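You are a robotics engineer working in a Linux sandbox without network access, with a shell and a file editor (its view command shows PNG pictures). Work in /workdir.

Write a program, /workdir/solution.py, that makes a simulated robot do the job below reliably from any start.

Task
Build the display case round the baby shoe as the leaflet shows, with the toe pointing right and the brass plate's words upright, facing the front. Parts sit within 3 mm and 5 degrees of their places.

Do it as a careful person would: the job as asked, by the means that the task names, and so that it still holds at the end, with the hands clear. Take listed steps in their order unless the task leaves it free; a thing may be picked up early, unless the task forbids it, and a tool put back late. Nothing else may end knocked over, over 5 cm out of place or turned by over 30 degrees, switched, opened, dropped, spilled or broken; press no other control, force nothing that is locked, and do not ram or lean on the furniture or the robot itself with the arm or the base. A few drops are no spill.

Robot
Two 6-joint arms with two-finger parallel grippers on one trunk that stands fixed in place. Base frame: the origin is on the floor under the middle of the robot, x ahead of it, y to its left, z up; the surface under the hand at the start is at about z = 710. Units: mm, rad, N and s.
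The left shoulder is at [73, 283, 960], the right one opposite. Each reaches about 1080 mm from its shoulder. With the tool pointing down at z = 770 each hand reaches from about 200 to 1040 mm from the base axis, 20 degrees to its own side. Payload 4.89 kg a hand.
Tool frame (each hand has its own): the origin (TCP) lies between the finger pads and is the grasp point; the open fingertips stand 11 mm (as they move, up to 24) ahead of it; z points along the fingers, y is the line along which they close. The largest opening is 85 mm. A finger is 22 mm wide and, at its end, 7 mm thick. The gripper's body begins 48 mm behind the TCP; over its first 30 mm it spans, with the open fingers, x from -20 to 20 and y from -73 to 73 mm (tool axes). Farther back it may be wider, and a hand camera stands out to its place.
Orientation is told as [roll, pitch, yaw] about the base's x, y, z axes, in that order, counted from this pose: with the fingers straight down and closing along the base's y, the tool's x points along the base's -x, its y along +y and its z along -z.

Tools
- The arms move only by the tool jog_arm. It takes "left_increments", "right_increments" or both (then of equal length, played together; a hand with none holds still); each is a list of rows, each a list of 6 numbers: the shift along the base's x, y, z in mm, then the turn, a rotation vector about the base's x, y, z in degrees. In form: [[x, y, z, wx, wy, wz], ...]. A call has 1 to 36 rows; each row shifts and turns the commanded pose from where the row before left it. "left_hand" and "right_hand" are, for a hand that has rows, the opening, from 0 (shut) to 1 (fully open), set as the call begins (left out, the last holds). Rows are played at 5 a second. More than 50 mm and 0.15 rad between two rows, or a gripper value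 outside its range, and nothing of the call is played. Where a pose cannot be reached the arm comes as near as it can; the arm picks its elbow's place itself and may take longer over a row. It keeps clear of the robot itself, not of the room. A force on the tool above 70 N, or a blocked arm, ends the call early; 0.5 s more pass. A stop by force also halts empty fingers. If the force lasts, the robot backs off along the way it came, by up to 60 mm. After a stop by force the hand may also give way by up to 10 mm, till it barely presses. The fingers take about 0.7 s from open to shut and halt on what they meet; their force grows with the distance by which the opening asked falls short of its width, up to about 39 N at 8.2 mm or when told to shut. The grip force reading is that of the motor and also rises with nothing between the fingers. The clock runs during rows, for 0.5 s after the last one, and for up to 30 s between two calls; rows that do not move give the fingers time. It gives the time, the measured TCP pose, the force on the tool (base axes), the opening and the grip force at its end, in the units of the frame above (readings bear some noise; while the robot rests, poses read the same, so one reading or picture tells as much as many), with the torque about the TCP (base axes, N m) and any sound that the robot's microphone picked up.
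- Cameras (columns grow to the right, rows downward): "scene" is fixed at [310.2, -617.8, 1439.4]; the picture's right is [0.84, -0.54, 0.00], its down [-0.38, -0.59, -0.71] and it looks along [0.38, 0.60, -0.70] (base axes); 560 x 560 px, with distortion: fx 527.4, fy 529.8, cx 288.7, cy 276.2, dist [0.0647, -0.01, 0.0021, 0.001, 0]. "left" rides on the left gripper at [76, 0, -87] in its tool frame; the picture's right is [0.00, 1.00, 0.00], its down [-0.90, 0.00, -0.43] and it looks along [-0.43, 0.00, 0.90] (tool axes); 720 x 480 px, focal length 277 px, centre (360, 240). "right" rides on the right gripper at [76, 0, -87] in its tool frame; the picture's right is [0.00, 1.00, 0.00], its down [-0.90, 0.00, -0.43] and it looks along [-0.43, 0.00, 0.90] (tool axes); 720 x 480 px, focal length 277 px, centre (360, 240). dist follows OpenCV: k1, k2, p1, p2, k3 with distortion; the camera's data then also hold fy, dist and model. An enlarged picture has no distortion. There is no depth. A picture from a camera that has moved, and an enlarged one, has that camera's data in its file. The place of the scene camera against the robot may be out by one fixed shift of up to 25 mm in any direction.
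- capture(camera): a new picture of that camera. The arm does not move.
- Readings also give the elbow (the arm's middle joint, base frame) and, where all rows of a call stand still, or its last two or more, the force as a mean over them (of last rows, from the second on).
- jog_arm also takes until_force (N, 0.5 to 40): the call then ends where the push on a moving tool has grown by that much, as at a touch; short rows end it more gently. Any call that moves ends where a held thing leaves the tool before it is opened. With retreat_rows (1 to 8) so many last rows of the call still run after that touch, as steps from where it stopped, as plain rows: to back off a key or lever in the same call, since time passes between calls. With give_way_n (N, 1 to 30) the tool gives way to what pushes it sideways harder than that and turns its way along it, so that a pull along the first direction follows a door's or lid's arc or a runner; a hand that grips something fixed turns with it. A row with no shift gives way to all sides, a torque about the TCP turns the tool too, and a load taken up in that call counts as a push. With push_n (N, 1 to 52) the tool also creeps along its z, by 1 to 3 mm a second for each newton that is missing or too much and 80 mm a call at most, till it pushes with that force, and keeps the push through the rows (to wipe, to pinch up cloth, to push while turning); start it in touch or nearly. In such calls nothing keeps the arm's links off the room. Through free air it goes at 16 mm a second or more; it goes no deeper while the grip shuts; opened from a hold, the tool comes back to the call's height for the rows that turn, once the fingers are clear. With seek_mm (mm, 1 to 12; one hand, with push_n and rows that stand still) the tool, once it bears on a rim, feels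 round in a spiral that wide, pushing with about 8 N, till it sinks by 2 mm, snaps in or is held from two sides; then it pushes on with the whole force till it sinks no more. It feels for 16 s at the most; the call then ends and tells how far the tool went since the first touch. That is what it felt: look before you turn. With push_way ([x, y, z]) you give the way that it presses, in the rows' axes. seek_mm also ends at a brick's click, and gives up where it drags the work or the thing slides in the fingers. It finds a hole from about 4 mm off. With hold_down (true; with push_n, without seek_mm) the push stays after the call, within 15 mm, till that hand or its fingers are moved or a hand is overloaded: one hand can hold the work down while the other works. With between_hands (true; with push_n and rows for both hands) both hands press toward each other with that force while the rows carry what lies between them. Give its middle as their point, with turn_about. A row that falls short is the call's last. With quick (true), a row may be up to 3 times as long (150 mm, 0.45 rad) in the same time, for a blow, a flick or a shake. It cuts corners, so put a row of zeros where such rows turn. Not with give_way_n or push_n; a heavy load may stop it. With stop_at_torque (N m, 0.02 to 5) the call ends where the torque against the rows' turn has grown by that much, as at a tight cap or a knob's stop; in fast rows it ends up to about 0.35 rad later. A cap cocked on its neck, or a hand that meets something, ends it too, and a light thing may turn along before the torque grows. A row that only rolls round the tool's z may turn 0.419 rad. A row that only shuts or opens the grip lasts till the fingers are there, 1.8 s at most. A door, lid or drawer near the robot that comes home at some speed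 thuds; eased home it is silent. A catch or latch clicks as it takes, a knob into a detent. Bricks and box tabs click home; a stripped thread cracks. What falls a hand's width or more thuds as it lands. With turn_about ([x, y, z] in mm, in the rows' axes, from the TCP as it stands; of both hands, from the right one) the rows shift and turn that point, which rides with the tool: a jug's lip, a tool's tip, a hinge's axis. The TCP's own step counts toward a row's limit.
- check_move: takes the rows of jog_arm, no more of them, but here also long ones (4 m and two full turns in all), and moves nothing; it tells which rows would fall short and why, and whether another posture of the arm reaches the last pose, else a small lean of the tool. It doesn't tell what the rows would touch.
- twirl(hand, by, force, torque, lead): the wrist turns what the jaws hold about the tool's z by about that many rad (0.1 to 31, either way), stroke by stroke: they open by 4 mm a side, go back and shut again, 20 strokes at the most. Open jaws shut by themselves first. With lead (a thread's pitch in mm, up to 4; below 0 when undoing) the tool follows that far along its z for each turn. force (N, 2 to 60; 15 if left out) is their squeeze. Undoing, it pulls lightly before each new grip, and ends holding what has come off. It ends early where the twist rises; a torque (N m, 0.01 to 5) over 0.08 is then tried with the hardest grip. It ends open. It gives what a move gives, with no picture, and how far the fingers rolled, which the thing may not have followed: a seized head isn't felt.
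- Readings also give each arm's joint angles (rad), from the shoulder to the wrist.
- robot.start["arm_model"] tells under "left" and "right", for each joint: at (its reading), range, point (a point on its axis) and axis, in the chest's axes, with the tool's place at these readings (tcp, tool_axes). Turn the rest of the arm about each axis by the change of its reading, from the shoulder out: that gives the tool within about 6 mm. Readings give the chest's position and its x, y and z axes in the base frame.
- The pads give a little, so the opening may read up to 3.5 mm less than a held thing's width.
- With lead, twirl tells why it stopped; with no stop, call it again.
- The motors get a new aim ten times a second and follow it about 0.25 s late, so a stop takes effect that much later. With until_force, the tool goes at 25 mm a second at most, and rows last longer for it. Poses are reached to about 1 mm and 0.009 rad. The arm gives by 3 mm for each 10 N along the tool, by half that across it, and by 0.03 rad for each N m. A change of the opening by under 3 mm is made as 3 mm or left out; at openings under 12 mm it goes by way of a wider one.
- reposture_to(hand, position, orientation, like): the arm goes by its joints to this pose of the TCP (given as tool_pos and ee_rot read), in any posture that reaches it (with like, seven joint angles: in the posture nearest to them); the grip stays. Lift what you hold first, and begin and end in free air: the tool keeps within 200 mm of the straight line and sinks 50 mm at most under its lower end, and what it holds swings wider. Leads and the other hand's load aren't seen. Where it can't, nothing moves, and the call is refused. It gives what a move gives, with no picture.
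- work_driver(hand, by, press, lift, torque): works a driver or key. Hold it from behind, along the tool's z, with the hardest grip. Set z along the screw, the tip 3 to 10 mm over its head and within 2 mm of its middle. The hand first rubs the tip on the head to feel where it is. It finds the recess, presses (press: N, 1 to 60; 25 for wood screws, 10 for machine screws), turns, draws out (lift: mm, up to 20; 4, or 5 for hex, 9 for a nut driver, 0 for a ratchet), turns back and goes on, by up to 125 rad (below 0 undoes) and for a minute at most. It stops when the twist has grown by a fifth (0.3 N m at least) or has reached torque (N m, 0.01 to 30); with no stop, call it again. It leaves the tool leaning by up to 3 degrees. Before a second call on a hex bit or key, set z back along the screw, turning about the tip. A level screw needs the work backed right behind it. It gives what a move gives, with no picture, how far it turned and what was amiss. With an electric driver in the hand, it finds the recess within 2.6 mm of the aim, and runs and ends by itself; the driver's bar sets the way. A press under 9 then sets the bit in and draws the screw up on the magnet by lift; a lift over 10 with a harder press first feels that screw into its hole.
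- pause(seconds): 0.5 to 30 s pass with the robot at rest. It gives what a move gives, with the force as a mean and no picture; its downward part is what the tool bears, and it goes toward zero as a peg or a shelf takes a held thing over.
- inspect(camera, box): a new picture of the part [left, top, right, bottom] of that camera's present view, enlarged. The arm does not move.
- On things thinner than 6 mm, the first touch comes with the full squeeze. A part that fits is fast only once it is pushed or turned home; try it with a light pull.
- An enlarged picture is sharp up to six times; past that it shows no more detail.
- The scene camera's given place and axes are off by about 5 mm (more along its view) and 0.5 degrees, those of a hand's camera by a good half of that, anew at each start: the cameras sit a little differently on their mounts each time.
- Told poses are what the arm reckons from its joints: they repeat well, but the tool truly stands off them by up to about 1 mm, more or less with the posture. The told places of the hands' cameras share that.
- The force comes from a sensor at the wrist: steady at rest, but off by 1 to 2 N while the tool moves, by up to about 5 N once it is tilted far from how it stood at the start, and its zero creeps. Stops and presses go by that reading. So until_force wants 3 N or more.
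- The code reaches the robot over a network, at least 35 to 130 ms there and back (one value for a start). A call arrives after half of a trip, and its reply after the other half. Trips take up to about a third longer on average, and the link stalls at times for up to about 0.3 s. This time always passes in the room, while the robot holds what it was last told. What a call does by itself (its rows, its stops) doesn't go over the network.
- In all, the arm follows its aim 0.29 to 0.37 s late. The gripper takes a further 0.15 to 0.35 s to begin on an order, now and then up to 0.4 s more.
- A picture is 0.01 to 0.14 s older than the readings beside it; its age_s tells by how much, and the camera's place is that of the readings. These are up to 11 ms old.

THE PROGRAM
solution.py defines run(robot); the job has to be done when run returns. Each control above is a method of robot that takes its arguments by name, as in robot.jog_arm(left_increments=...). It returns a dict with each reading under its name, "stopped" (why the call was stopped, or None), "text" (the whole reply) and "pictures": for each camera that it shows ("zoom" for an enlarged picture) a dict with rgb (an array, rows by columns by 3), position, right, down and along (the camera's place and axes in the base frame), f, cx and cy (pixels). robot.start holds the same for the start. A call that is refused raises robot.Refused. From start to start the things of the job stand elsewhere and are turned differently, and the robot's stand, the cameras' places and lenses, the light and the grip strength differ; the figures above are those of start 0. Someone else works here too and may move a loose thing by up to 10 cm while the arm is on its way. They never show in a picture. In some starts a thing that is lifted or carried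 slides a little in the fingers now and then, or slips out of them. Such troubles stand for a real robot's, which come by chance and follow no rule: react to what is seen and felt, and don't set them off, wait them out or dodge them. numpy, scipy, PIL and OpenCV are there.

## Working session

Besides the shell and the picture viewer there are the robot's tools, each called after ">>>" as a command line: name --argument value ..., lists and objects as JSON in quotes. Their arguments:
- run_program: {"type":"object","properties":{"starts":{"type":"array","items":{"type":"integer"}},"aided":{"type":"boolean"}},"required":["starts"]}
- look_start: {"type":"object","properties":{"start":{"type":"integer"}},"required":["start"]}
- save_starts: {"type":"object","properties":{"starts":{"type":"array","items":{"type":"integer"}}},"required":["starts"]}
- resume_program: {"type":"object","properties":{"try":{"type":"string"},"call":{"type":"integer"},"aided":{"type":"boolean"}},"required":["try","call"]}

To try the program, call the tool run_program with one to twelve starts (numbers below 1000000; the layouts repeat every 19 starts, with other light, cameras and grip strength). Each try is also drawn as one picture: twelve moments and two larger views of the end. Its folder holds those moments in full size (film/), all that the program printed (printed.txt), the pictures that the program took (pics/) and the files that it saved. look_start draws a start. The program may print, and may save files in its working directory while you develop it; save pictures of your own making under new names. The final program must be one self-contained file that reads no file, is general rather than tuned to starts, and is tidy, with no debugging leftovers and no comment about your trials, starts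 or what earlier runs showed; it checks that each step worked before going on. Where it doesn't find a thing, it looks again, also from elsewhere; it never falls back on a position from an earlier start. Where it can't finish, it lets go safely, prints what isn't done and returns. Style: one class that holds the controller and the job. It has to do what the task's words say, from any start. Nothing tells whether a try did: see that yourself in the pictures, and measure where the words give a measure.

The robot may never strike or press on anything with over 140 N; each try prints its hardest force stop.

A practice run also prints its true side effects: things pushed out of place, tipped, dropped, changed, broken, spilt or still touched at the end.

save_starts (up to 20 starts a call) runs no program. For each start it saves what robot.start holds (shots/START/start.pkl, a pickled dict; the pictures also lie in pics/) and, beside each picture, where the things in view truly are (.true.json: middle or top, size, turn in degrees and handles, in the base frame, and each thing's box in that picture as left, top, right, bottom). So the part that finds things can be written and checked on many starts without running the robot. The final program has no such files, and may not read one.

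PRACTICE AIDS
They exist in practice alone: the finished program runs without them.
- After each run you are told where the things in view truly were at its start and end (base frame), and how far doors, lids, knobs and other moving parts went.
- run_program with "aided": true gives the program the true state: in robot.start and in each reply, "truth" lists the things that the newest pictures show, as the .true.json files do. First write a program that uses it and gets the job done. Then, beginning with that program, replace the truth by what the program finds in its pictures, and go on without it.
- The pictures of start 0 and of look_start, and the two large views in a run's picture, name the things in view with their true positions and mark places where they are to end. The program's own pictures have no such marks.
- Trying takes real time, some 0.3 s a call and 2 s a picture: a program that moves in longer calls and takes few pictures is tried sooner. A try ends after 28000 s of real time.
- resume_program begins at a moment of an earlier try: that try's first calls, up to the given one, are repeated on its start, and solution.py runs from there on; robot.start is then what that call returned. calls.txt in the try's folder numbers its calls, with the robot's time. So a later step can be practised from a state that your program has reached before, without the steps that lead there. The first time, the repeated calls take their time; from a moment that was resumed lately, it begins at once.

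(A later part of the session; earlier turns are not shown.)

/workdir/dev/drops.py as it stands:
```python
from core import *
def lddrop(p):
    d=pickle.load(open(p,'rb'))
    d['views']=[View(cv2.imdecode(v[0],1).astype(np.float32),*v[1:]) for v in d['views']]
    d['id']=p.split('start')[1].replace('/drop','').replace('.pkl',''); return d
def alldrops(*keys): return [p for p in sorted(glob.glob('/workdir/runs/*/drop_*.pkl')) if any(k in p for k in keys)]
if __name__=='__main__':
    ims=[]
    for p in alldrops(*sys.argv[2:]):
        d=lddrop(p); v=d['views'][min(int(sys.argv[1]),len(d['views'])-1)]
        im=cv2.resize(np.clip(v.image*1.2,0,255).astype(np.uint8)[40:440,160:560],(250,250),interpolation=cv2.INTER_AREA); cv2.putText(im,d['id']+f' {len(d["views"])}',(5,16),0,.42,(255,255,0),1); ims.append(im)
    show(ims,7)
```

```bash
cd /workdir && dev/mk.sh && cp dev/final.py solution.py && cp -r src dev/src_033 && sed -n 1,60p src/20_shapes.py && cat dev/ed.py dev/rs.sh dev/s_x.py
```

```text
1740 dev/final.py
# ---------------------------------------------------------------- the kit
# A part's frame has its origin in the middle of its underside, x from front to back and z up.
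# The plinth's origin is the middle of the case, on top of the stone. Lengths are in mm.

BOARD_HEIGHT, PLINTH_HEIGHT, PAD_HEIGHT, POST_HEIGHT = 8.0, 24.0, 18.0, 100.0
LID_SKIRT, LID_REST = 6.0, 5.0
SOCKET_X, SOCKET_Y, SLOT_X, SLOT_LENGTH = 50.0, 88.0, -78.0, 77.5
SKIN = 0.04

# The kit comes on two boards, one by each hand: their racks (x, y, half length, height) and open places.
RACKS = {"left": ((25, 60, 30, 16), (25, -60, 30, 16), (75, 20, 53, 16), (125, 20, 53, 16)),
         "right": ((-115, -70, 25, 12),)}
RACK_SITES = [(side, (x, y, 0)) for side, racks in RACKS.items() for x, y, _, _ in racks]
OPEN_SITES = [("left", (-105, y, 0)) for y in (-55, 0, 55)] + [("right", (x, y, 0)) for x, y in ((-75, 45), (-45, -45))]
LID_SITE = ("right", (80, 0, LID_REST))

# Colours as log(red / green) and log(green / blue).
STONE, BRASS, PLY, OAK, WALNUT = (0.01, 0.02), (0.25, 0.95), (0.11, 0.31), (0.29, 0.45), (0.3, 0.48)
FELT, CANVAS, LACE, GLASS, BLUE = (0.7, -0.06), (0.14, 0.84), (0.06, 0.12), (-0.1, 0.03), (-0.3, -0.22)


def plinth_shape():
    """The brass fittings: four sockets, the frame for the pad and the slot for the plate."""
    outer, mouth, inner, slit = 12.45, 10.53, 9.35, 2.8
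    edges, solids = [], [solid(80, 112, -PLINTH_HEIGHT, -2, -8)]
    for sx, sy in rectangle(1, 1):
        def placed(corners):
            return [(sx * (SOCKET_X + x), sy * (SOCKET_Y + y)) for x, y in corners]
        for r, z in ((outer, 0), (outer, 9.9), (mouth, 9.9), (inner, 8.6), (inner, 0)):
            edges += path_edges(placed([(-r, slit), (-r, r), (r, r), (r, -r), (slit, -r)]), z, False)
            edges += path_edges(placed([(-r, -slit), (-r, -r), (-slit, -r)]), z, False)
        for r, top in ((mouth, 9.9), (inner, 8.6)):
            for wall in (((r, -outer), (outer, outer)), ((-outer, r), (outer, outer)),
                         ((-outer, slit), (-r, outer)), ((-outer, -outer), (-r, -slit)),
                         ((slit, -outer), (outer, -r)), ((-outer, -outer), (-slit, -r))):
                ends = np.array(placed(wall))
                solids.append(((*ends.min(0), 0), (*ends.max(0), top)))
    for x, hx, hy, top in ((0, 32.78, 70.78, 4.9), (SLOT_X, 5.05, SLOT_LENGTH / 2, 8.9)):
        for inset, z in ((0, 0), (0, top), (1.63, top), (3.12, top - 1.6), (3.12, 0)):
            edges += path_edges(rectangle(hx - inset, hy - inset, x), z)
        for wall, z in ((1.63, top), (3.12, top - 1.6)):
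            for side in (-1, 1):
                solids += [solid(wall / 2, hy, 0, z, x + side * (hx - wall / 2)),
                           solid(hx, wall / 2, 0, z, x, side * (hy - wall / 2))]
    paint = spots(STONE, (-75, -50, -20, 0, 20, 50), (-55, 55), [0]) + spots(STONE, (-75, -20, 20), (-95, 95), [0])
    return make_shape(edges, solids, 3.0, paint=paint)


def stone_shape():
    """The plinth as it shows from afar."""
    fittings = plinth_shape()
    edges = path_edges(rectangle(80, 112, -8), -1) + path_edges(rectangle(32, 70), 4)
    edges += path_edges(rectangle(5, 38, SLOT_X), 8)
    for x, y in rectangle(SOCKET_X, SOCKET_Y):
        edges += path_edges(rectangle(12, 12, x, y), 8)
    return make_shape(edges, fittings.solids[:1], 10.0, paint=fittings.spots)


def board_shape(side):
    edges, rails = path_edges(rectangle(150, 120), 0), []
def sub(path,old,new,count=1):
    p='/workdir/'+path; s=open(p).read(); assert s.count(old)>=1,(path,old[:60]); assert count!=1 or s.count(old)==1,('many',old[:60]); open(p,'w').write(s.replace(old,new))
def method(path,name,new):
    """replace a method or function by name"""
    import re
    p='/workdir/'+path; s=open(p).read()
    m=re.search(r'^( *)def '+name+r'\(',s,re.M); assert m,name
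    ind=len(m[1]); lines=s[m.start():].split('\n'); k=1
    while k<len(lines) and (not lines[k].strip() or len(lines[k])-len(lines[k].lstrip())>ind): k+=1
    while not lines[k-1].strip(): k-=1
    open(p,'w').write(s[:m.start()]+new.strip('\n')+'\n'+'\n'.join(lines[k:]))
#!/bin/bash
# rs.sh rundir call snippet : builds solution.py that revives the state and calls body(b)
cd /workdir; { echo; echo "_BLOB='$(base64 -w0 runs/$1/state$2.pkl)'"; cat $3; cat <<'F'
def run(robot):
    t=_time.time()
    try: body(revive(robot,_BLOB))
    except Exception: L(traceback.format_exc()); print(traceback.format_exc()[-150:])
    L('real',_time.time()-t)
F
} > dev/_rs.py; dev/mk.sh dev/_rs.py
CAP=1500
def body(b): b.build()
```

```bash
cd /workdir && grep -n "" runs/033_start255/log.txt | sed -n '/c45[0-9]/,/c53[0-9]/p' | cut -c1-200 | head -120
```

```text
435:    c451 t=935 l d=[0. 0. 0.] at [859.9 130.5 968.5 | y-100.0 t19.7] F [1.1, -1.2, -1.1] w 85.2 left_hand=1.00 
436:  round #126 5 views c460
437:loc    hone s=0.885 n=878 p=0.50 [856.1 79.8 717.9 | y173.3 t0.1]
438:< locate True [856.1 79.8 717.9 | y173.3 t0.1] fitted=False
439:> install long pane c460
440:    c462 t=956 l d=[0. 0. 0.] at [794.8 79.0 896.1 | y-103.5 t27.4] F [0.7, -1.7, 0.2] w 17.2 left_hand=0.20 
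441:  #127 ok  long pane s=0.99 n=349 p=0.50 [818.1 41.5 719.6 | y-8.3 t12.1] [ 0.1  0.9  1.1 -0.  -0.   0. ]
442:    c464 t=959 l d=[ -0.09   1.61 -42.41] at [793.9 80.7 853.9 | y-103.5 t27.4] F [0.5, -1.0, 0.5] w 17.2 
443:  #128 ok  long pane s=0.98 n=275 p=0.50 [818.3 41.5 719.6 | y-8.4 t12.2] [ 0.2  0.1 -0.1 -0.1 -0.1 -0.1]
444:    c466 t=961 l d=[ 0.83  0.14 -0.33] at [795.3 80.2 853.9 | y-104.1 t27.8] F [0.3, -1.7, 0.1] w 17.2 
445:    c467 t=965 l d=[  7.81  -0.6  -39.42] at [803.5 80.5 814.2 | y-104.1 t27.8] F [0.2, -1.7, 0.7] w 17.2 
446:    c468 t=967 l d=[0. 0. 0.] at [803.5 80.5 814.2 | y-104.1 t27.8] F [0.5, -1.6, 0.8] w 2.8 left_hand=0.00 
447:    c469 t=969 l d=[ 0.  0. 18.] at [803.8 80.8 832.6 | y-104.1 t27.8] F [0.3, -1.3, -0.6] w 2.8 
448:> line_up c470
449:  #129 ok  plinth s=0.99 n=439 p=0.80 [703.0 -190.4 734.5 | y-17.4 t0.1] [ 0.   0.5  0.2  0.  -0.1  0.1]
450:  guides r s=0.83 n=287 [ 0.29 -0.22  0.01 -0.02]
451:  #130 ok  plinth s=0.98 n=476 p=0.82 [702.8 -190.9 734.4 | y-17.4 t0.1] [ 0.  -0.5 -0.1 -0.   0.  -0.1]
452:  guides l s=0.64 n=188 [ 0.65 -0.47 -0.   -0.11]
453:! line_up: the place of the long pane is not in order
454:! install: the place of the long pane is not in order
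455:!! c476 the place of the long pane is not in order
456:> empty_hand c476
457:    c477 t=984 l d=[0. 0. 0.] at [666.4 -141.0 948.6 | y-107.5 t25.1] F [1.7, -0.5, -1.1] w 2.8 left_hand=0.00 
458:> set_down c477
459:    c478 t=986 l d=[ 0.  0. 18.] at [666.5 -140.8 966.3 | y-107.5 t25.1] F [1.4, -1.2, -1.9] w 2.8 
460:    c480 t=994 l d=[ 0.47 -0.14 -2.72] at [910.3 109.4 851.5 | y-96.9 t24.9] F [1.0, 0.1, 7.7] w 2.8 
461:    c482 t=996 l d=[ 0.5   0.49 -1.34] at [910.2 109.5 851.5 | y-96.8 t24.8] F [0.8, -1.3, 3.4] w 2.8 
462:  hover miss [-0.16 -0.4   1.21]
463:  TRUE hover long pane [165.64 313.86  56.  ] yaw 10.0 tilt 0
464:    c484 t=998 l d=[  0.     0.   -55.72] at [910.5 109.5 851.5 | y-96.8 t24.7] F [0.9, -1.5, 0.4] w 2.8 STOP row 4 (left hand): touch
465:    c486 t=1001 l d=[-0.82  0.66 -3.39] at [909.2 109.1 856.0 | y-96.9 t24.9] F [1.1, -0.8, -0.8] w 2.8 
466:    c488 t=1004 l d=[ 0.1   1.14 -3.92] at [909.6 110.7 856.2 | y-96.9 t24.9] F [0.1, -0.8, -1.0] w 2.8 
467:    c490 t=1006 l d=[-0.6  -0.56 -4.32] at [908.8 110.1 855.9 | y-96.9 t24.9] F [1.1, -1.0, -0.3] w 2.8 
468:  hover miss [-0.4  -0.04  0.02]
469:  TRUE hover long pane [164.68 313.57  61.  ] yaw 10.0 tilt 0
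470:    c492 t=1008 l d=[  0.     0.   -60.16] at [908.9 110.2 851.7 | y-96.9 t24.9] F [1.1, -1.1, -0.3] w 2.8 STOP row 6 (left hand): touch
471:    c494 t=1011 l d=[ 1.99 -0.28 -3.  ] at [910.7 109.8 856.4 | y-96.9 t24.9] F [1.2, -1.2, -1.1] w 2.8 
472:  hover miss [-0.29 -0.12 -0.  ]
473:  TRUE hover long pane [166.59 314.15  61.  ] yaw 10.0 tilt 0
474:    c496 t=1016 l d=[  0.     0.   -60.66] at [911.2 109.8 835.8 | y-96.9 t24.9] F [1.4, -1.3, -0.1] w 2.8 STOP row 17 (left hand): touch
475:    c498 t=1018 l d=[-2.59 -0.05 -3.  ] at [908.6 110.1 840.6 | y-96.9 t24.9] F [1.4, -1.3, -1.7] w 2.8 
476:  hover miss [ 0.29 -0.15  0.1 ]
477:  TRUE hover long pane [164.68 313.57  45.  ] yaw 10.0 tilt 1
478:    c500 t=1020 l d=[  0.     0.   -44.86] at [908.7 110.1 835.6 | y-96.9 t24.9] F [0.8, -1.4, 0.3] w 2.8 STOP row 6 (left hand): touch
479:    c502 t=1023 l d=[ 3.08 -0.08 -3.  ] at [911.0 109.7 840.6 | y-96.8 t24.9] F [0.4, -1.1, -1.3] w 2.8 
480:    c504 t=1026 l d=[ 0.68 -0.08 -4.2 ] at [911.9 110.1 840.5 | y-96.9 t24.9] F [0.7, -1.2, -1.4] w 2.8 
481:  hover miss [-0.09  0.29  0.2 ]
482:  TRUE hover long pane [167.55 314.45  45.  ] yaw 10.0 tilt 1
483:    c506 t=1028 l d=[  0.     0.   -44.76] at [912.1 109.6 835.7 | y-96.9 t24.9] F [1.1, -1.1, -0.2] w 2.8 STOP row 7 (left hand): touch
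484:    c508 t=1031 l d=[-4.68  0.35 -3.  ] at [907.8 110.1 841.4 | y-97.0 t24.9] F [1.9, -0.8, -0.3] w 3.2 
485:    c510 t=1034 l d=[-0.48  0.05 -3.1 ] at [907.2 110.4 841.3 | y-96.9 t24.9] F [1.5, -0.6, -1.3] w 3.2 
486:  hover miss [-0.01  0.02  0.4 ]
487:  TRUE hover long pane [164.68 313.57  46.  ] yaw 10.0 tilt 2
488:    c512 t=1036 l d=[  0.     0.   -45.56] at [907.5 110.3 835.6 | y-96.9 t25.0] F [2.0, -1.3, 0.5] w 3.2 STOP row 7 (left hand): touch
489:    c514 t=1039 l d=[ 5.58 -0.99 -3.  ] at [912.8 109.9 840.3 | y-96.8 t24.9] F [0.0, -1.0, -1.3] w 3.2 
490:  hover miss [-0.26  0.13 -0.07]
491:  TRUE hover long pane [167.55 314.45  45.  ] yaw 10.0 tilt 1
492:    c516 t=1041 l d=[  0.     0.   -44.59] at [912.9 109.8 835.8 | y-96.9 t25.0] F [0.8, -1.5, -0.9] w 3.2 STOP row 7 (left hand): touch
493:    c518 t=1044 l d=[ 1.29 -0.42 -3.  ] at [913.5 109.4 840.7 | y-96.8 t24.9] F [0.3, -0.9, -2.3] w 3.2 
494:  hover miss [-0.41 -0.18  0.26]
495:  TRUE hover long pane [167.55 314.45  46.  ] yaw 10.0 tilt 2
496:    c520 t=1046 l d=[  0.     0.   -44.96] at [913.3 109.4 835.8 | y-96.9 t25.0] F [1.0, -0.9, -0.6] w 3.2 STOP row 6 (left hand): touch
497:    c522 t=1049 l d=[-6.57  0.95 -3.  ] at [907.3 109.6 840.6 | y-97.0 t24.9] F [1.7, -1.0, -1.3] w 3.2 
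498:    c524 t=1052 l d=[-0.67  0.56 -4.74] at [906.8 110.5 840.0 | y-97.0 t24.9] F [2.4, -1.0, -1.0] w 3.2 
499:    c526 t=1055 l d=[-0.27  0.06 -3.84] at [907.0 110.5 839.6 | y-96.9 t24.9] F [1.4, -0.7, -1.2] w 3.2 
500:  hover miss [ 0.47 -0.06 -0.46]
501:  TRUE hover long pane [164.68 313.57  44.  ] yaw 10.0 tilt 2
502:    c528 t=1057 l d=[  0.     0.   -43.89] at [907.2 110.9 835.8 | y-96.9 t25.0] F [1.0, -2.3, -0.1] w 3.2 STOP row 6 (left hand): touch
503:    c530 t=1060 l d=[-1.36 -0.24 -3.  ] at [905.9 110.3 841.2 | y-97.0 t24.9] F [1.9, -1.3, -0.8] w 3.2 
```

```bash
cd /workdir && sed -n 60,180p src/20_shapes.py
```

```text
    edges, rails = path_edges(rectangle(150, 120), 0), []
    for x, y, half, height in RACKS[side]:
        edges += path_edges(rectangle(8.1, half, x, y), height)
        rails += [solid(3, half, 0, height, x + offset, y) for offset in (-5.1, 5.1)]
    if side == LID_SITE[0]:
        rails += [solid(40, 5, 0, LID_REST + LID_SKIRT, LID_SITE[1][0], y) for y in (-60, 60)]
    paint = spots(PLY, (-140, -70, -10), (-105, -60, 0, 60, 105), [0]) + spots(PLY, (50, 100), (-112, 112), [0])
    return make_shape(edges, rails, 10.0, paint=paint)


def post_shape():
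    """A square post with bevelled ends and a groove in each side; the grooves flare out at the top."""
    core, groove, mouth, crown, half, bevel = 5.03, 1.83, 3.03, 8.03, 9.0, 2.0
    edges, solids = [], [solid(core, core, 0, POST_HEIGHT)]
    for sx, sy in rectangle(1, 1):
        def rib(low, high):
            return [(sx * x, sy * y) for x, y in ((core, low), (high, low), (high, high), (low, high), (low, core))]
        for low, end, shoulder in ((groove, 0, bevel), (mouth, POST_HEIGHT, POST_HEIGHT - bevel)):
            edges += path_edges([(sx * core, 0), *rib(low, crown), (0, sy * core)], end, False)
            edges += path_edges(rib(groove, half)[1:4], shoulder, False)
            edges += [((*a, shoulder), (*b, end)) for a, b in zip(rib(groove, half)[1:4], rib(low, crown)[1:4])]
        edges += uprights(rib(groove, half)[1:4], bevel, POST_HEIGHT - bevel)
        for low, high, z0, z1 in ((groove, crown, 0, bevel), (groove, half, bevel, POST_HEIGHT - bevel),
                                  (mouth, crown, 0, POST_HEIGHT)):
            size, middle = (high - low) / 2, (high + low) / 2
            solids.append(solid(size, size, z0, z1, sx * middle, sy * middle))
    faces, ribs = (-9.1, 9.1), (-5.5, 5.5)
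    paint = spots(WALNUT, faces, ribs, (20, 50, 80)) + spots(WALNUT, ribs, faces, (20, 50, 80))
    return make_shape(edges, solids, 4.0, 1.5, paint + spots(WALNUT, (-3, 3), (-3, 3), (0, POST_HEIGHT)))


def guide_shape(mouth):
    """The edges of the plinth or of its posts round the corners at which a part enters its place."""
    pieces = [(plinth_shape(), (0, 0, 0))]
    if mouth[:, 2].max() > POST_HEIGHT / 2:
        pieces = [(post_shape(), (x, y, 0)) for x, y in rectangle(SOCKET_X, SOCKET_Y)]
    moved = [shape._replace(points=shape.points + at, solids=shape.solids + at) for shape, at in pieces]
    whole = Shape(*map(np.concatenate, zip(*moved)))
    near = ((whole.points > mouth.min(0) - 25) & (whole.points < mouth.max(0) + 25)).all(1)
    return whole._replace(points=whole.points[near], ways=whole.ways[near], faces=whole.faces[near])


def shoe_shape(squash=1.0):
    """The sole, the rim of the opening and the tongue with its label; the toe points along -y.
    The sole shows only on the side that faces the eye. A grip squashes the shoe across its width."""
    welt = smooth_path([(0.3, -59.5), (16.3, -53.3), (24.5, -38.4), (23.5, -20.6), (15.7, 1.9), (15.1, 23.8),
                        (15.7, 43.7), (8.6, 55.6), (0.8, 57.5), (-7.9, 56.2), (-16, 45.5), (-17.8, 23.6),
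                        (-20.5, 3.8), (-25.3, -19), (-22.7, -37.8), (-13, -52.6), (0.3, -59.5)], 6, "periodic")
    welt = np.c_[welt, 11.9 + 3 * np.maximum(0, (-welt[:, 1] - 15) / 45) ** 2]
    outward = np.cross(np.gradient(welt, axis=0), [0, 0, 1])
    sole = welt + 1.3 * outward / norm(outward, axis=1, keepdims=True) - [0, 0, 10.2]
    rim = smooth_path([(13.7, 23.9, 34.9), (13.7, 35.8, 33.8), (9.6, 49.2, 39.5), (0.8, 52.8, 42.4),
                       (-10.2, 49.4, 39.8), (-14.2, 35.7, 33.7), (-14.4, 24.5, 34.8)], 5)
    tongue = smooth_path([(13.4, 22.9, 43.4), (7.6, 22.6, 47.7), (-0.2, 23.1, 49.6), (-9, 22.7, 47.8),
                          (-15.3, 22.8, 43.4)], 3)
    label = [(4.6, 10.7, 41.9), (4.2, 17.7, 46.7), (-6.6, 17.7, 46.7), (-6.2, 10.7, 41.9)]
    paint = spots(CANVAS, (-12, 0, 12), (-48, -38, -28), [23]) + spots(LACE, [0], (-15, -10), [32])
    paint += spots(LACE, (-8, 0, 8), (4, 21), [43]) + spots(STONE, (-6, 6), (32, 44), [38])
    paint += spots(LACE, (-6, 6), (-40, 0, 40), [0])
    solids = [solid(13, 51, 0, 17), solid(20, 15, 0, 19, 0, -28),
              solid(13, 32, 0, 28, -1, 18), solid(12, 9, 0, 39, -1, 12)]
    edges = [edge for path in (welt, sole, rim, tongue, label) for edge in zip(path, path[1:])]
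    shape = make_shape(edges, solids, 2.5, paint=paint)
    _, y, z = shape.points.T
    slope = np.where(z < 8, -0.2, np.interp(y, [-35, -15, 20], [0.8, 0.3, 0.0]))
    faces = (np.cross(shape.ways, [0, 0, 1]) + slope[:, None] * [0, 0, 1]) * (z < 20)[:, None]
    return shape._replace(points=shape.points * [squash, 1, 1], faces=faces)


def pad_shape():
    edges = path_edges(rectangle(28.6, 66.6), 0.4) + path_edges(rectangle(28.6, 66.6), PAD_HEIGHT - 0.4)
    paint = spots(FELT, (-22, 0, 22), np.linspace(-60, 60, 5), (0, PAD_HEIGHT))
    return make_shape(edges + uprights(rectangle(28.6, 66.6), 1, PAD_HEIGHT - 1),
                      [solid(28.6, 66.6, 0.4, PAD_HEIGHT - 0.4)], 3.0, paint=paint)


def sheet_shape(half, height, colour):
    """A sheet, 3 mm thick. Glass is clear but for its rim."""
    edges = block_edges(1.5, half, 0, height)
    paint = spots(colour, [0], np.linspace(-0.9, 0.9, 7) * half, [height])
    if colour == GLASS:
        rim = [solid(1.5, SKIN, 0, height, 0, y) for y in (-half, half)]
        return make_shape(edges, rim + [solid(1.5, half, z - SKIN, z + SKIN) for z in (0, height)], 3.0, 0.75, paint)
    paint += spots(colour, (-1.6, 1.6), np.linspace(-0.9, 0.9, 5) * half, (0.6 * height, 0.9 * height))
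    return make_shape(edges, [solid(1.5, half, 0, height)], 3.0, 0.75, paint)


def lid_shape():
    """The lid has a skirt that reaches down round the posts, and a round knob."""
    ring = np.array([(np.cos(a), np.sin(a)) for a in np.arange(16) * np.pi / 8])
    edges = path_edges(rectangle(64.2, 101.9), 13.9) + path_edges(10 * ring, 37.1) + path_edges(12.1 * ring, 35.1)
    edges += [((x, -99.5, 0), (x, 99.5, 0)) for x in (-64.5, 64.5)]
    edges += [((-61.5, y, 0), (61.5, y, 0)) for y in (-102.5, 102.5)]
    paint = spots(OAK, (-55, -30, 30, 55), np.linspace(-92, 92, 5), [14])
    return make_shape(edges, [solid(64.2, 101.9, 0, 13.9), solid(8.4, 8.4, 13.9, 35)], 4.0, paint=paint)


def fingertip_lead(opening):
    """How far the fingertips stand ahead of the grasp point."""
    return np.sqrt(57.5 ** 2 - (opening / 2 - 5.7) ** 2) - 33.0


@cache
def hand_solids(opening):
    """Boxes round the gripper, the camera's first. The hand's frame has z toward the wrist and
    y along the jaws' travel; the camera is on its -x side."""
    half, tip = opening / 2, -fingertip_lead(opening)
    solids = [solid(20, 18, 90, 128, -86), solid(20, 38, 60, 90), solid(38, 38, 85, 295), solid(12, 18, 85, 135, 47)]
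    knuckles = np.linspace(half + 32, max(64 + half / 4, half + 32), 5)
    finger = [(11, half, half + 8, tip, tip + 20), (11.5, half, half + 14, tip + 20, tip + 38),
              (13.5, half, half + 22, tip + 38, tip + 45), (13.5, half, half + 32, tip + 45, tip + 60),
              (19.5, half, half + 14, tip + 40, 48), (19.5, min(half, 7), half + 14, 48, 85)]
    finger += [(11, half + 14, knuckles[k], tip + 46 + 8 * k, 95) for k in range(1, 5)]
    for (depth, inner, outer, z0, z1), side in product(finger, (-1, 1)):
        solids.append(solid(depth, (outer - inner) / 2, z0, z1, 0, side * (outer + inner) / 2))
    return np.array(solids, float)


def wrist_solids(side):
    """Boxes round the two links behind the hand."""
    return np.array([solid(100, 44, -44, 44, -45), solid(44, 118, -44, 44, -WRIST_LINK, side * WRIST_OFFSET / 2)])
```

```bash
cd /workdir && grep -n "" runs/033_start255/log.txt | sed -n '504,640p' | grep -v "hover miss\|TRUE hover\|d=\[0. 0. 0.\]" | cut -c1-190 | head -90; grep -n "^!!\|^> install\|^> rescue\|SOUND\|^> slide" runs/033_start255/log.txt | cut -c1-160 | head -50
```

```text
504:    c532 t=1063 l d=[ 0.01  0.3  -4.04] at [905.7 110.8 840.9 | y-97.0 t24.9] F [2.0, -1.2, -1.5] w 3.2 
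507:    c534 t=1065 l d=[  0.     0.   -45.16] at [905.8 110.3 835.8 | y-96.9 t25.0] F [1.5, -1.9, 0.4] w 3.2 STOP row 7 (left hand): touch
508:    c536 t=1068 l d=[ 9.14 -1.29 -3.  ] at [914.0 109.4 841.2 | y-96.8 t24.9] F [-0.4, -1.4, -0.8] w 3.2 
509:    c538 t=1071 l d=[ 1.15 -0.04 -4.  ] at [915.1 110.0 841.2 | y-96.7 t25.2] F [-1.1, -1.4, -1.0] w 3.2 
510:    c540 t=1074 l d=[-0.7   0.04 -4.4 ] at [914.4 110.1 841.2 | y-96.8 t25.1] F [-0.3, -1.5, -0.4] w 3.2 
513:    c542 t=1076 l d=[  0.    0.  -45.6] at [914.5 109.4 835.9 | y-96.8 t25.1] F [-0.9, -0.9, 0.4] w 3.2 STOP row 7 (left hand): touch
514:    c544 t=1079 l d=[-6.67  1.18 -3.  ] at [908.4 110.9 841.2 | y-97.0 t25.1] F [1.4, -1.2, -1.5] w 2.8 
515:    c546 t=1082 l d=[-0.22 -0.63 -4.06] at [907.8 110.5 841.0 | y-96.7 t24.8] F [1.1, -1.5, -1.4] w 3.2 
516:    c548 t=1084 l d=[ 0.5  -0.28 -4.15] at [908.5 109.4 840.7 | y-96.7 t24.8] F [0.4, -1.1, -1.2] w 2.8 
519:    c550 t=1086 l d=[  0.     0.   -44.92] at [908.9 109.7 836.1 | y-96.7 t25.1] F [1.2, -0.7, 0.2] w 2.8 STOP row 6 (left hand): touch
521:  TRUE free long pane [165.64 313.86  40.  ] yaw 10.0 tilt 0
522:> find long pane c554
523:> locate long pane c554
525:  round #131 6 views c567
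526:> follow_loose c567
527:fol    hone s=0.972 n=1079 p=0.50 [797.6 7.8 718.6 | y-6.7 t5.8]
528:fol    hone s=0.969 n=1069 p=0.50 [855.6 80.3 718.3 | y173.5 t0.1]
529:<ge    hone s=0.988 n=1743 p=0.50 [905.1 75.5 718.4 | y173.5 t0.2]
530:<ge    hone s=0.687 n=2102 p=0.50 [927.3 67.3 718.4 | y172.5 t13.1]
531:<ge    hone s=0.682 n=2121 p=0.50 [927.0 72.3 720.5 | y173.3 t13.0]
532:<ge    hone s=0.681 n=2143 p=0.50 [903.9 75.3 735.9 | y-6.6 t1.3]
534:  round #132 6 views c580
535:loc    hone s=0.935 n=1749 p=0.50 [905.1 75.1 718.3 | y173.5 t0.2]
536:< locate True [905.1 75.1 718.3 | y173.5 t0.2] fitted=False
537:> review right board c580
539:  #133 ok  right board s=1.00 n=92 p=0.83 [737.0 -487.4 719.3 | y-6.7 t0.4] [-0.   0.1  0.3 -0.2 -0.  -0. ]
540:  #134 ok  lid s=0.98 n=248 p=0.92 [815.4 -497.4 725.2 | y-6.9 t0.8] [-0.4 -0.2  0.1  0.   0.1 -0. ]
541:> review left board c585
543:  #135 ok  left board s=0.93 n=179 p=0.97 [778.6 70.0 718.6 | y-6.6 t0.4] [-0.9  0.3  0.2  0.1  0.2  0.2]
544:  #136 ok  long pane s=0.88 n=289 p=0.50 [905.3 76.1 718.7 | y173.5 t0.4] [-1.1 -0.2  0.5  0.2  0.4 -0.2]
545:  #137 ok  right pane s=0.93 n=218 p=0.50 [797.2 8.5 720.6 | y-6.7 t6.0] [ 0.3  0.2  2.  -0.1 -0.4 -0.3]
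546:  #138 ok  left pane s=0.81 n=177 p=0.50 [856.5 80.8 718.3 | y173.4 t2.7] [-1.7  0.   0.   0.2  2.9 -0.3]
547:> review plinth c592
549:  #139 ok  plinth s=0.99 n=509 p=0.73 [703.1 -190.5 734.6 | y-17.3 t0.1] [0.1 0.4 0.1 0.  0.1 0.1]
550:  #140 ok  felt pad s=0.92 n=130 p=0.56 [701.5 -190.7 735.8 | y-17.0 t0.1] [-0.   0.   0.1 -0.  -0.   0. ]
551:  #141 ok  brass plate s=0.97 n=79 p=0.92 [629.4 -166.8 732.5 | y-17.5 t0.2] [ 0.   0.1 -0.3 -0.   0.   0.1]
552:  #142 ok  baby shoe s=0.99 n=155 p=0.80 [703.2 -189.9 752.8 | y-17.9 t0.0] [-0.   0.1  0.   0.  -0.  -0.1]
553:  #143 ok  back right post s=0.64 n=220 p=0.52 [725.2 -290.4 734.4 | y-20.2 t0.5] [ 1.2 -0.9 -0.2 -0.3  0.  -2.8]
554:  #144 BAD back left post s=0.40 n=201 p=0.55 [776.8 -122.0 735.2 | y-15.9 t0.3] [ 0.6 -0.2  0.4 -0.1 -0.1  1.2]
555:  #145 ok  front right post s=0.95 n=291 p=0.68 [629.3 -259.8 735.4 | y-17.3 t0.1] [-0.   0.   0.1  0.  -0.  -0. ]
556:  #146 BAD front left post s=0.28 n=276 p=0.72 [678.6 -90.6 734.7 | y-15.0 t0.1] [-3.4  0.8 -0.1 -0.  -0.   2.4]
557:  #147 BAD back panel s=0.36 n=202 p=0.72 [752.0 -202.6 733.5 | y-17.3 t0.2] [ 0.5  3.1 -0.7 -0.1  0.1 -0.2]
558:> find back left post c604
559:> locate back left post c604
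561:  round #148 6 views c617
562:> follow_loose c617
563:fol    hone s=0.963 n=1149 p=0.50 [797.4 8.1 718.6 | y-6.6 t5.7]
564:<ge    hone s=0.954 n=1595 p=0.73 [671.8 -88.7 834.8 | y-108.6 t173.6]
565:<ge    hone s=0.970 n=1665 p=0.73 [682.4 -92.1 735.6 | y161.4 t6.4]
566:<ge    hone s=0.970 n=1665 p=0.73 [682.4 -92.1 735.6 | y71.4 t6.4]
567:<ge    hone s=0.954 n=1595 p=0.73 [671.8 -88.7 834.8 | y-108.6 t173.6]
568:<ge    hone s=0.970 n=1665 p=0.73 [682.4 -92.1 735.6 | y161.4 t6.4]
569:<ge    hone s=0.942 n=1651 p=0.62 [776.8 -121.2 735.3 | y-17.4 t6.7]
571:  round #149 6 views c631
572:loc    hone s=0.972 n=1684 p=0.70 [682.2 -92.3 734.9 | y162.6 t6.4]
573:loc    hone s=0.947 n=1619 p=0.70 [671.7 -89.0 834.2 | y162.6 t173.6]
574:< locate True [682.2 -92.3 734.9 | y162.6 t6.4] fitted=False
575:> find front left post c631
576:> locate front left post c631
578:  round #150 5 views c642
579:> follow_loose c642
580:fol    hone s=0.965 n=1382 p=0.72 [682.3 -92.5 734.8 | y162.7 t6.4]
581:<ge    hone s=0.936 n=1287 p=0.64 [776.4 -121.8 734.9 | y163.7 t6.8]
582:<ge    hone s=0.721 n=1360 p=0.61 [777.2 -117.5 735.2 | y-147.0 t7.1]
583:<ge    hone s=0.713 n=1310 p=0.60 [786.8 -128.2 832.9 | y-61.6 t173.2]
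584:<ge    hone s=0.942 n=1253 p=0.64 [787.6 -125.6 834.1 | y-106.2 t173.2]
585:<ge    hone s=0.723 n=1310 p=0.61 [786.8 -128.0 833.0 | y-61.5 t173.3]
586:<ge    hone s=0.940 n=1252 p=0.64 [787.6 -125.6 834.1 | y-106.1 t173.2]
587:<ge    hone s=0.936 n=1287 p=0.64 [776.4 -121.8 734.9 | y163.7 t6.8]
588:<ge    hone s=0.880 n=1237 p=0.66 [787.2 -125.3 831.6 | y-15.5 t173.3]
589:<ge    hone s=0.825 n=417 p=0.47 [678.5 -92.9 727.6 | y-18.5 t3.7]
591:  round #151 6 views c656
592:loc    hone s=0.817 n=1596 p=0.59 [787.9 -124.9 834.4 | y-107.4 t173.4]
593:loc    hone s=0.845 n=1667 p=0.59 [776.9 -121.5 735.1 | y-107.4 t6.6]
594:< locate True [776.9 -121.5 735.1 | y-107.4 t6.6] fitted=False
595:> find back panel c656
596:> locate back panel c656
598:  round #152 6 views c669
599:> follow_loose c669
600:fol    hone s=0.968 n=1542 p=0.77 [682.3 -91.9 735.4 | y161.7 t6.3]
601:fol    hone s=0.908 n=1667 p=0.59 [776.7 -121.3 735.5 | y-107.4 t6.6]
602:<ge    hone s=0.905 n=1069 p=0.58 [735.0 -196.5 738.8 | y162.7 t17.1]
603:<ge    hone s=0.994 n=956 p=0.63 [751.5 -202.6 734.6 | y162.7 t6.7]
604:<ge    hone s=0.714 n=1188 p=0.56 [787.5 -217.3 737.6 | y162.7 t15.8]
605:<ge    hone s=0.992 n=953 p=0.64 [750.6 -205.6 734.6 | y-17.2 t6.7]
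606:<ge    hone s=0.794 n=1060 p=0.65 [764.8 -210.2 733.8 | y162.7 t1.9]
607:<ge    hone s=0.688 n=1370 p=0.55 [782.0 -225.3 736.8 | y162.7 t14.1]
608:<ge    hone s=0.996 n=947 p=0.64 [750.7 -205.4 734.5 | y162.8 t6.8]
609:<ge    hone s=0.898 n=1119 p=0.66 [754.0 -194.6 734.6 | y162.8 t6.7]
610:<ge    hone s=0.992 n=959 p=0.64 [750.6 -205.6 734.6 | y-17.2 t6.7]
46:> install felt pad c61
65:!! c76 the way of the felt pad was cut short
104:> install felt pad c128
129:> install brass plate c152
157:> install baby shoe c182
186:> install back right post c210
212:> install back left post c236
239:> install front right post c263
265:> install front left post c288
292:> install long pane c315
302:    SOUND ['heard: thud']
304:!! c325 the way of the long pane was cut short
343:> rescue long pane c376
348:> slide_board left c376
361:> rescue long pane c391
366:> install back panel c391
399:> rescue long pane c423
404:> rescue left pane c423
439:> install long pane c460
455:!! c476 the place of the long pane is not in order
615:> rescue back panel c682
620:> rescue front left post c682
659:> rescue back panel c728
664:!! c728 the back left post lies where no grip can take it
721:> install back left post c800
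753:!! c831 the back left post does not come to rest in the fingers
819:!! c912 dev cap
```

```bash
cd /workdir && ls runs/033_start255/pics | sed -n '/^46[0-9]/,/^56/p' | grep png | head -30; ls runs/033_start255/*.png runs/033_start255/film
```

```text
461_scene.png
463_zoom.png
464_zoom.png
475_scene.png
480_scene.png
483_zoom.png
485_zoom.png
487_zoom.png
489_zoom.png
491_zoom.png
494_zoom.png
496_zoom.png
499_zoom.png
501_zoom.png
503_zoom.png
506_zoom.png
508_zoom.png
515_zoom.png
516_zoom.png
518_zoom.png
519_zoom.png
527_scene.png
535_scene.png
539_scene.png
543_scene.png
549_scene.png
555_scene.png
559_scene.png
runs/033_start255/film.png

runs/033_start255/film:
00_0s.png
01_104s.png
02_301s.png
03_514s.png
04_705s.png
05_992s.png
06_1034s.png
07_1074s.png
08_1234s.png
09_1457s.png
10_1750s.png
11_1955s.png
```

```bash
cd /workdir && cat dev/t_rescue.py; cat dev/t_plan.py | head -40; ls runs/033_start267/state*; grep -n "^!!\|^< plan_rescue\|^< locate" runs/033_start267/log.txt | head -20
```

```text
from t_plan import *
from drops import lddrop, alldrops
def scene(p):
    d=pickle.load(open(p,'rb')); d['id']=p.split('start')[1].replace('/drop','').replace('.pkl','')
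    b=setup(int(d['id'].split('_')[0])); fits,R_=pickle.load(open('fits/'+d['id']+'.pkl','rb'))
    for t in b.things:
        n={'left board':'pane board'}.get(t.name,t.name)
        if n in d['things']: t.pose=d['things'][n]
        elif t.place is not None: t.lost=True
    part=next(t for t in b.parts if t.name==d['name']); k=max(range(len(fits)),key=lambda k:(R_[k][3]<5,R_[k][0]))
    part.pose=fits[k].pose; part.lost=False
    return b,part,d,R_[k]
def one(p):
    b,part,d,r=scene(p); t=time.time(); c=corners_of(part.pose,part.kind.bounds)
    s=f"{d['id']:22s} c{d['call']} {c.mean(0)[:2].round()} z{c[:,2].min():.0f}-{c[:,2].max():.0f} t{tilt_of(part.pose):.0f}"+(' WRONG' if r[3]>5 else '')
    for n in range(4):
        if direct(b,part,-1): s+=' -> fit'; break
        pl=b.plan_rescue(part); tier=pl and round(tilt_of(pl.end))
        if not pl: s+=' -> STUCK'; break
        a=pl.start@pl.grip.approach; e=pl.end@pl.grip.pose
        s+=f" -> T{tier} {pl.hand[0]} y{yaw_of(a):.0f} t{tilt_of(a):.0f} r{pl.grip.rank:.1f} sk{tilt_of(inv(pl.grip.pose)@pl.grip.approach):.0f}{'S' if pl.grip.shallow else ''} y{yaw_of(e):.0f} t{tilt_of(e):.0f}"
        part.pose=pl.end
    return s+' %.0fs'%(time.time()-t)
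if __name__=='__main__':
    import multiprocessing as mp
    with mp.Pool(2) as pool:
        for r in pool.imap(one,alldrops(*sys.argv[1:])): print(r,flush=True)
from core import *
import glob,time
exec(''.join(open(f).read() for f in sorted(glob.glob('/workdir/src/[4-9]*.py'))))
class R: pass
def setup(i):
    r=R(); r.start=pickle.load(open(f'/workdir/shots/{i%19}/start.pkl','rb')); b=CaseBuilder(r); T=truths(i)
    b.plinth.pose=T['stone plinth'][0]@frame([8,0,24]); b.boards['left'].pose=T['pane board'][0]@frame([0,0,8]); b.boards['right'].pose=T['case lid'][0]@frame([-80,0,-5])
    for p in b.parts:
        if p.home is not None: p.pose=b.boards[p.home[0]].pose@frame(p.home[1])
    b.shoe.pose=T['baby shoe'][0]
    for t in b.things: t.lost=False
    return b
def direct(b,p,l): return b.plan(p,b.takings(p,p.pose,p.kind.grips,l),[b.plinth.pose@p.place],l)
if __name__=='__main__':
  for i in range(19):
    b=setup(i); t=time.time()
    d=b.shortfall(b.plinth,[(p,b.plinth.pose@p.place) for p in b.parts]); out=[d,b.shortfall(b.boards['left'],[(p,p.pose) for p in b.parts])]
    b.plinth.pose=b.plinth.pose@frame((-d-5*(d>0),0,0))
    for p in b.parts:
        pl=direct(b,p,1.5); tag=''
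        if pl is None: pl=direct(b,p,-1); tag='!'
        if pl is None: out.append('NONE')
        else: out.append(f"{tag}{pl.hand[0]}{yaw_of(pl.start@pl.grip.pose):.0f}/{yaw_of(pl.end@pl.grip.pose):.0f}/{pl.grip.rank}")
        p.pose=b.plinth.pose@p.place
    print(i,*out,'%.1fs'%(time.time()-t))
runs/033_start267/state0.pkl
runs/033_start267/state100.pkl
runs/033_start267/state107.pkl
runs/033_start267/state119.pkl
runs/033_start267/state123.pkl
runs/033_start267/state155.pkl
runs/033_start267/state175.pkl
runs/033_start267/state201.pkl
runs/033_start267/state227.pkl
runs/033_start267/state233.pkl
runs/033_start267/state24.pkl
runs/033_start267/state245.pkl
runs/033_start267/state250.pkl
runs/033_start267/state276.pkl
runs/033_start267/state282.pkl
runs/033_start267/state294.pkl
runs/033_start267/state299.pkl
runs/033_start267/state325.pkl
runs/033_start267/state331.pkl
runs/033_start267/state343.pkl
runs/033_start267/state348.pkl
runs/033_start267/state374.pkl
runs/033_start267/state380.pkl
runs/033_start267/state392.pkl
runs/033_start267/state397.pkl
runs/033_start267/state423.pkl
runs/033_start267/state429.pkl
runs/033_start267/state441.pkl
runs/033_start267/state446.pkl
runs/033_start267/state49.pkl
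runs/033_start267/state5.pkl
runs/033_start267/state60.pkl
runs/033_start267/state74.pkl
65:!! c74 the way of the felt pad was cut short
81:< locate True [751.7 175.5 733.2 | y96.1 t39.8] fitted=False
105:< plan_rescue NONE
107:< plan_rescue NONE
139:< plan_rescue NONE
141:< plan_rescue NONE
144:< plan_rescue left cost 1.3 rank 1.0 skew 0 hand [793.3 237.2 794.2 | y5.9 t0.2] -> [725.1 264.5 794.2 | y-24.0 t0.1] part [725.1 264.7 719.8 | y-24.0 t0.1]
182:< locate True [724.9 264.2 719.7 | y155.5 t0.0] fitted=False
185:< plan_rescue NONE
187:< plan_rescue NONE
188:!! c201 the felt pad lies where no grip can take it
205:< locate True [751.6 175.3 733.0 | y96.0 t40.2] fitted=False
229:< plan_rescue NONE
231:< plan_rescue NONE
232:!! c250 the felt pad lies where no grip can take it
250:< locate True [751.5 175.2 733.1 | y96.1 t40.2] fitted=False
274:< plan_rescue NONE
276:< plan_rescue NONE
277:!! c299 the felt pad lies where no grip can take it
295:< locate True [751.5 175.2 733.0 | y-83.9 t40.1] fitted=False
```

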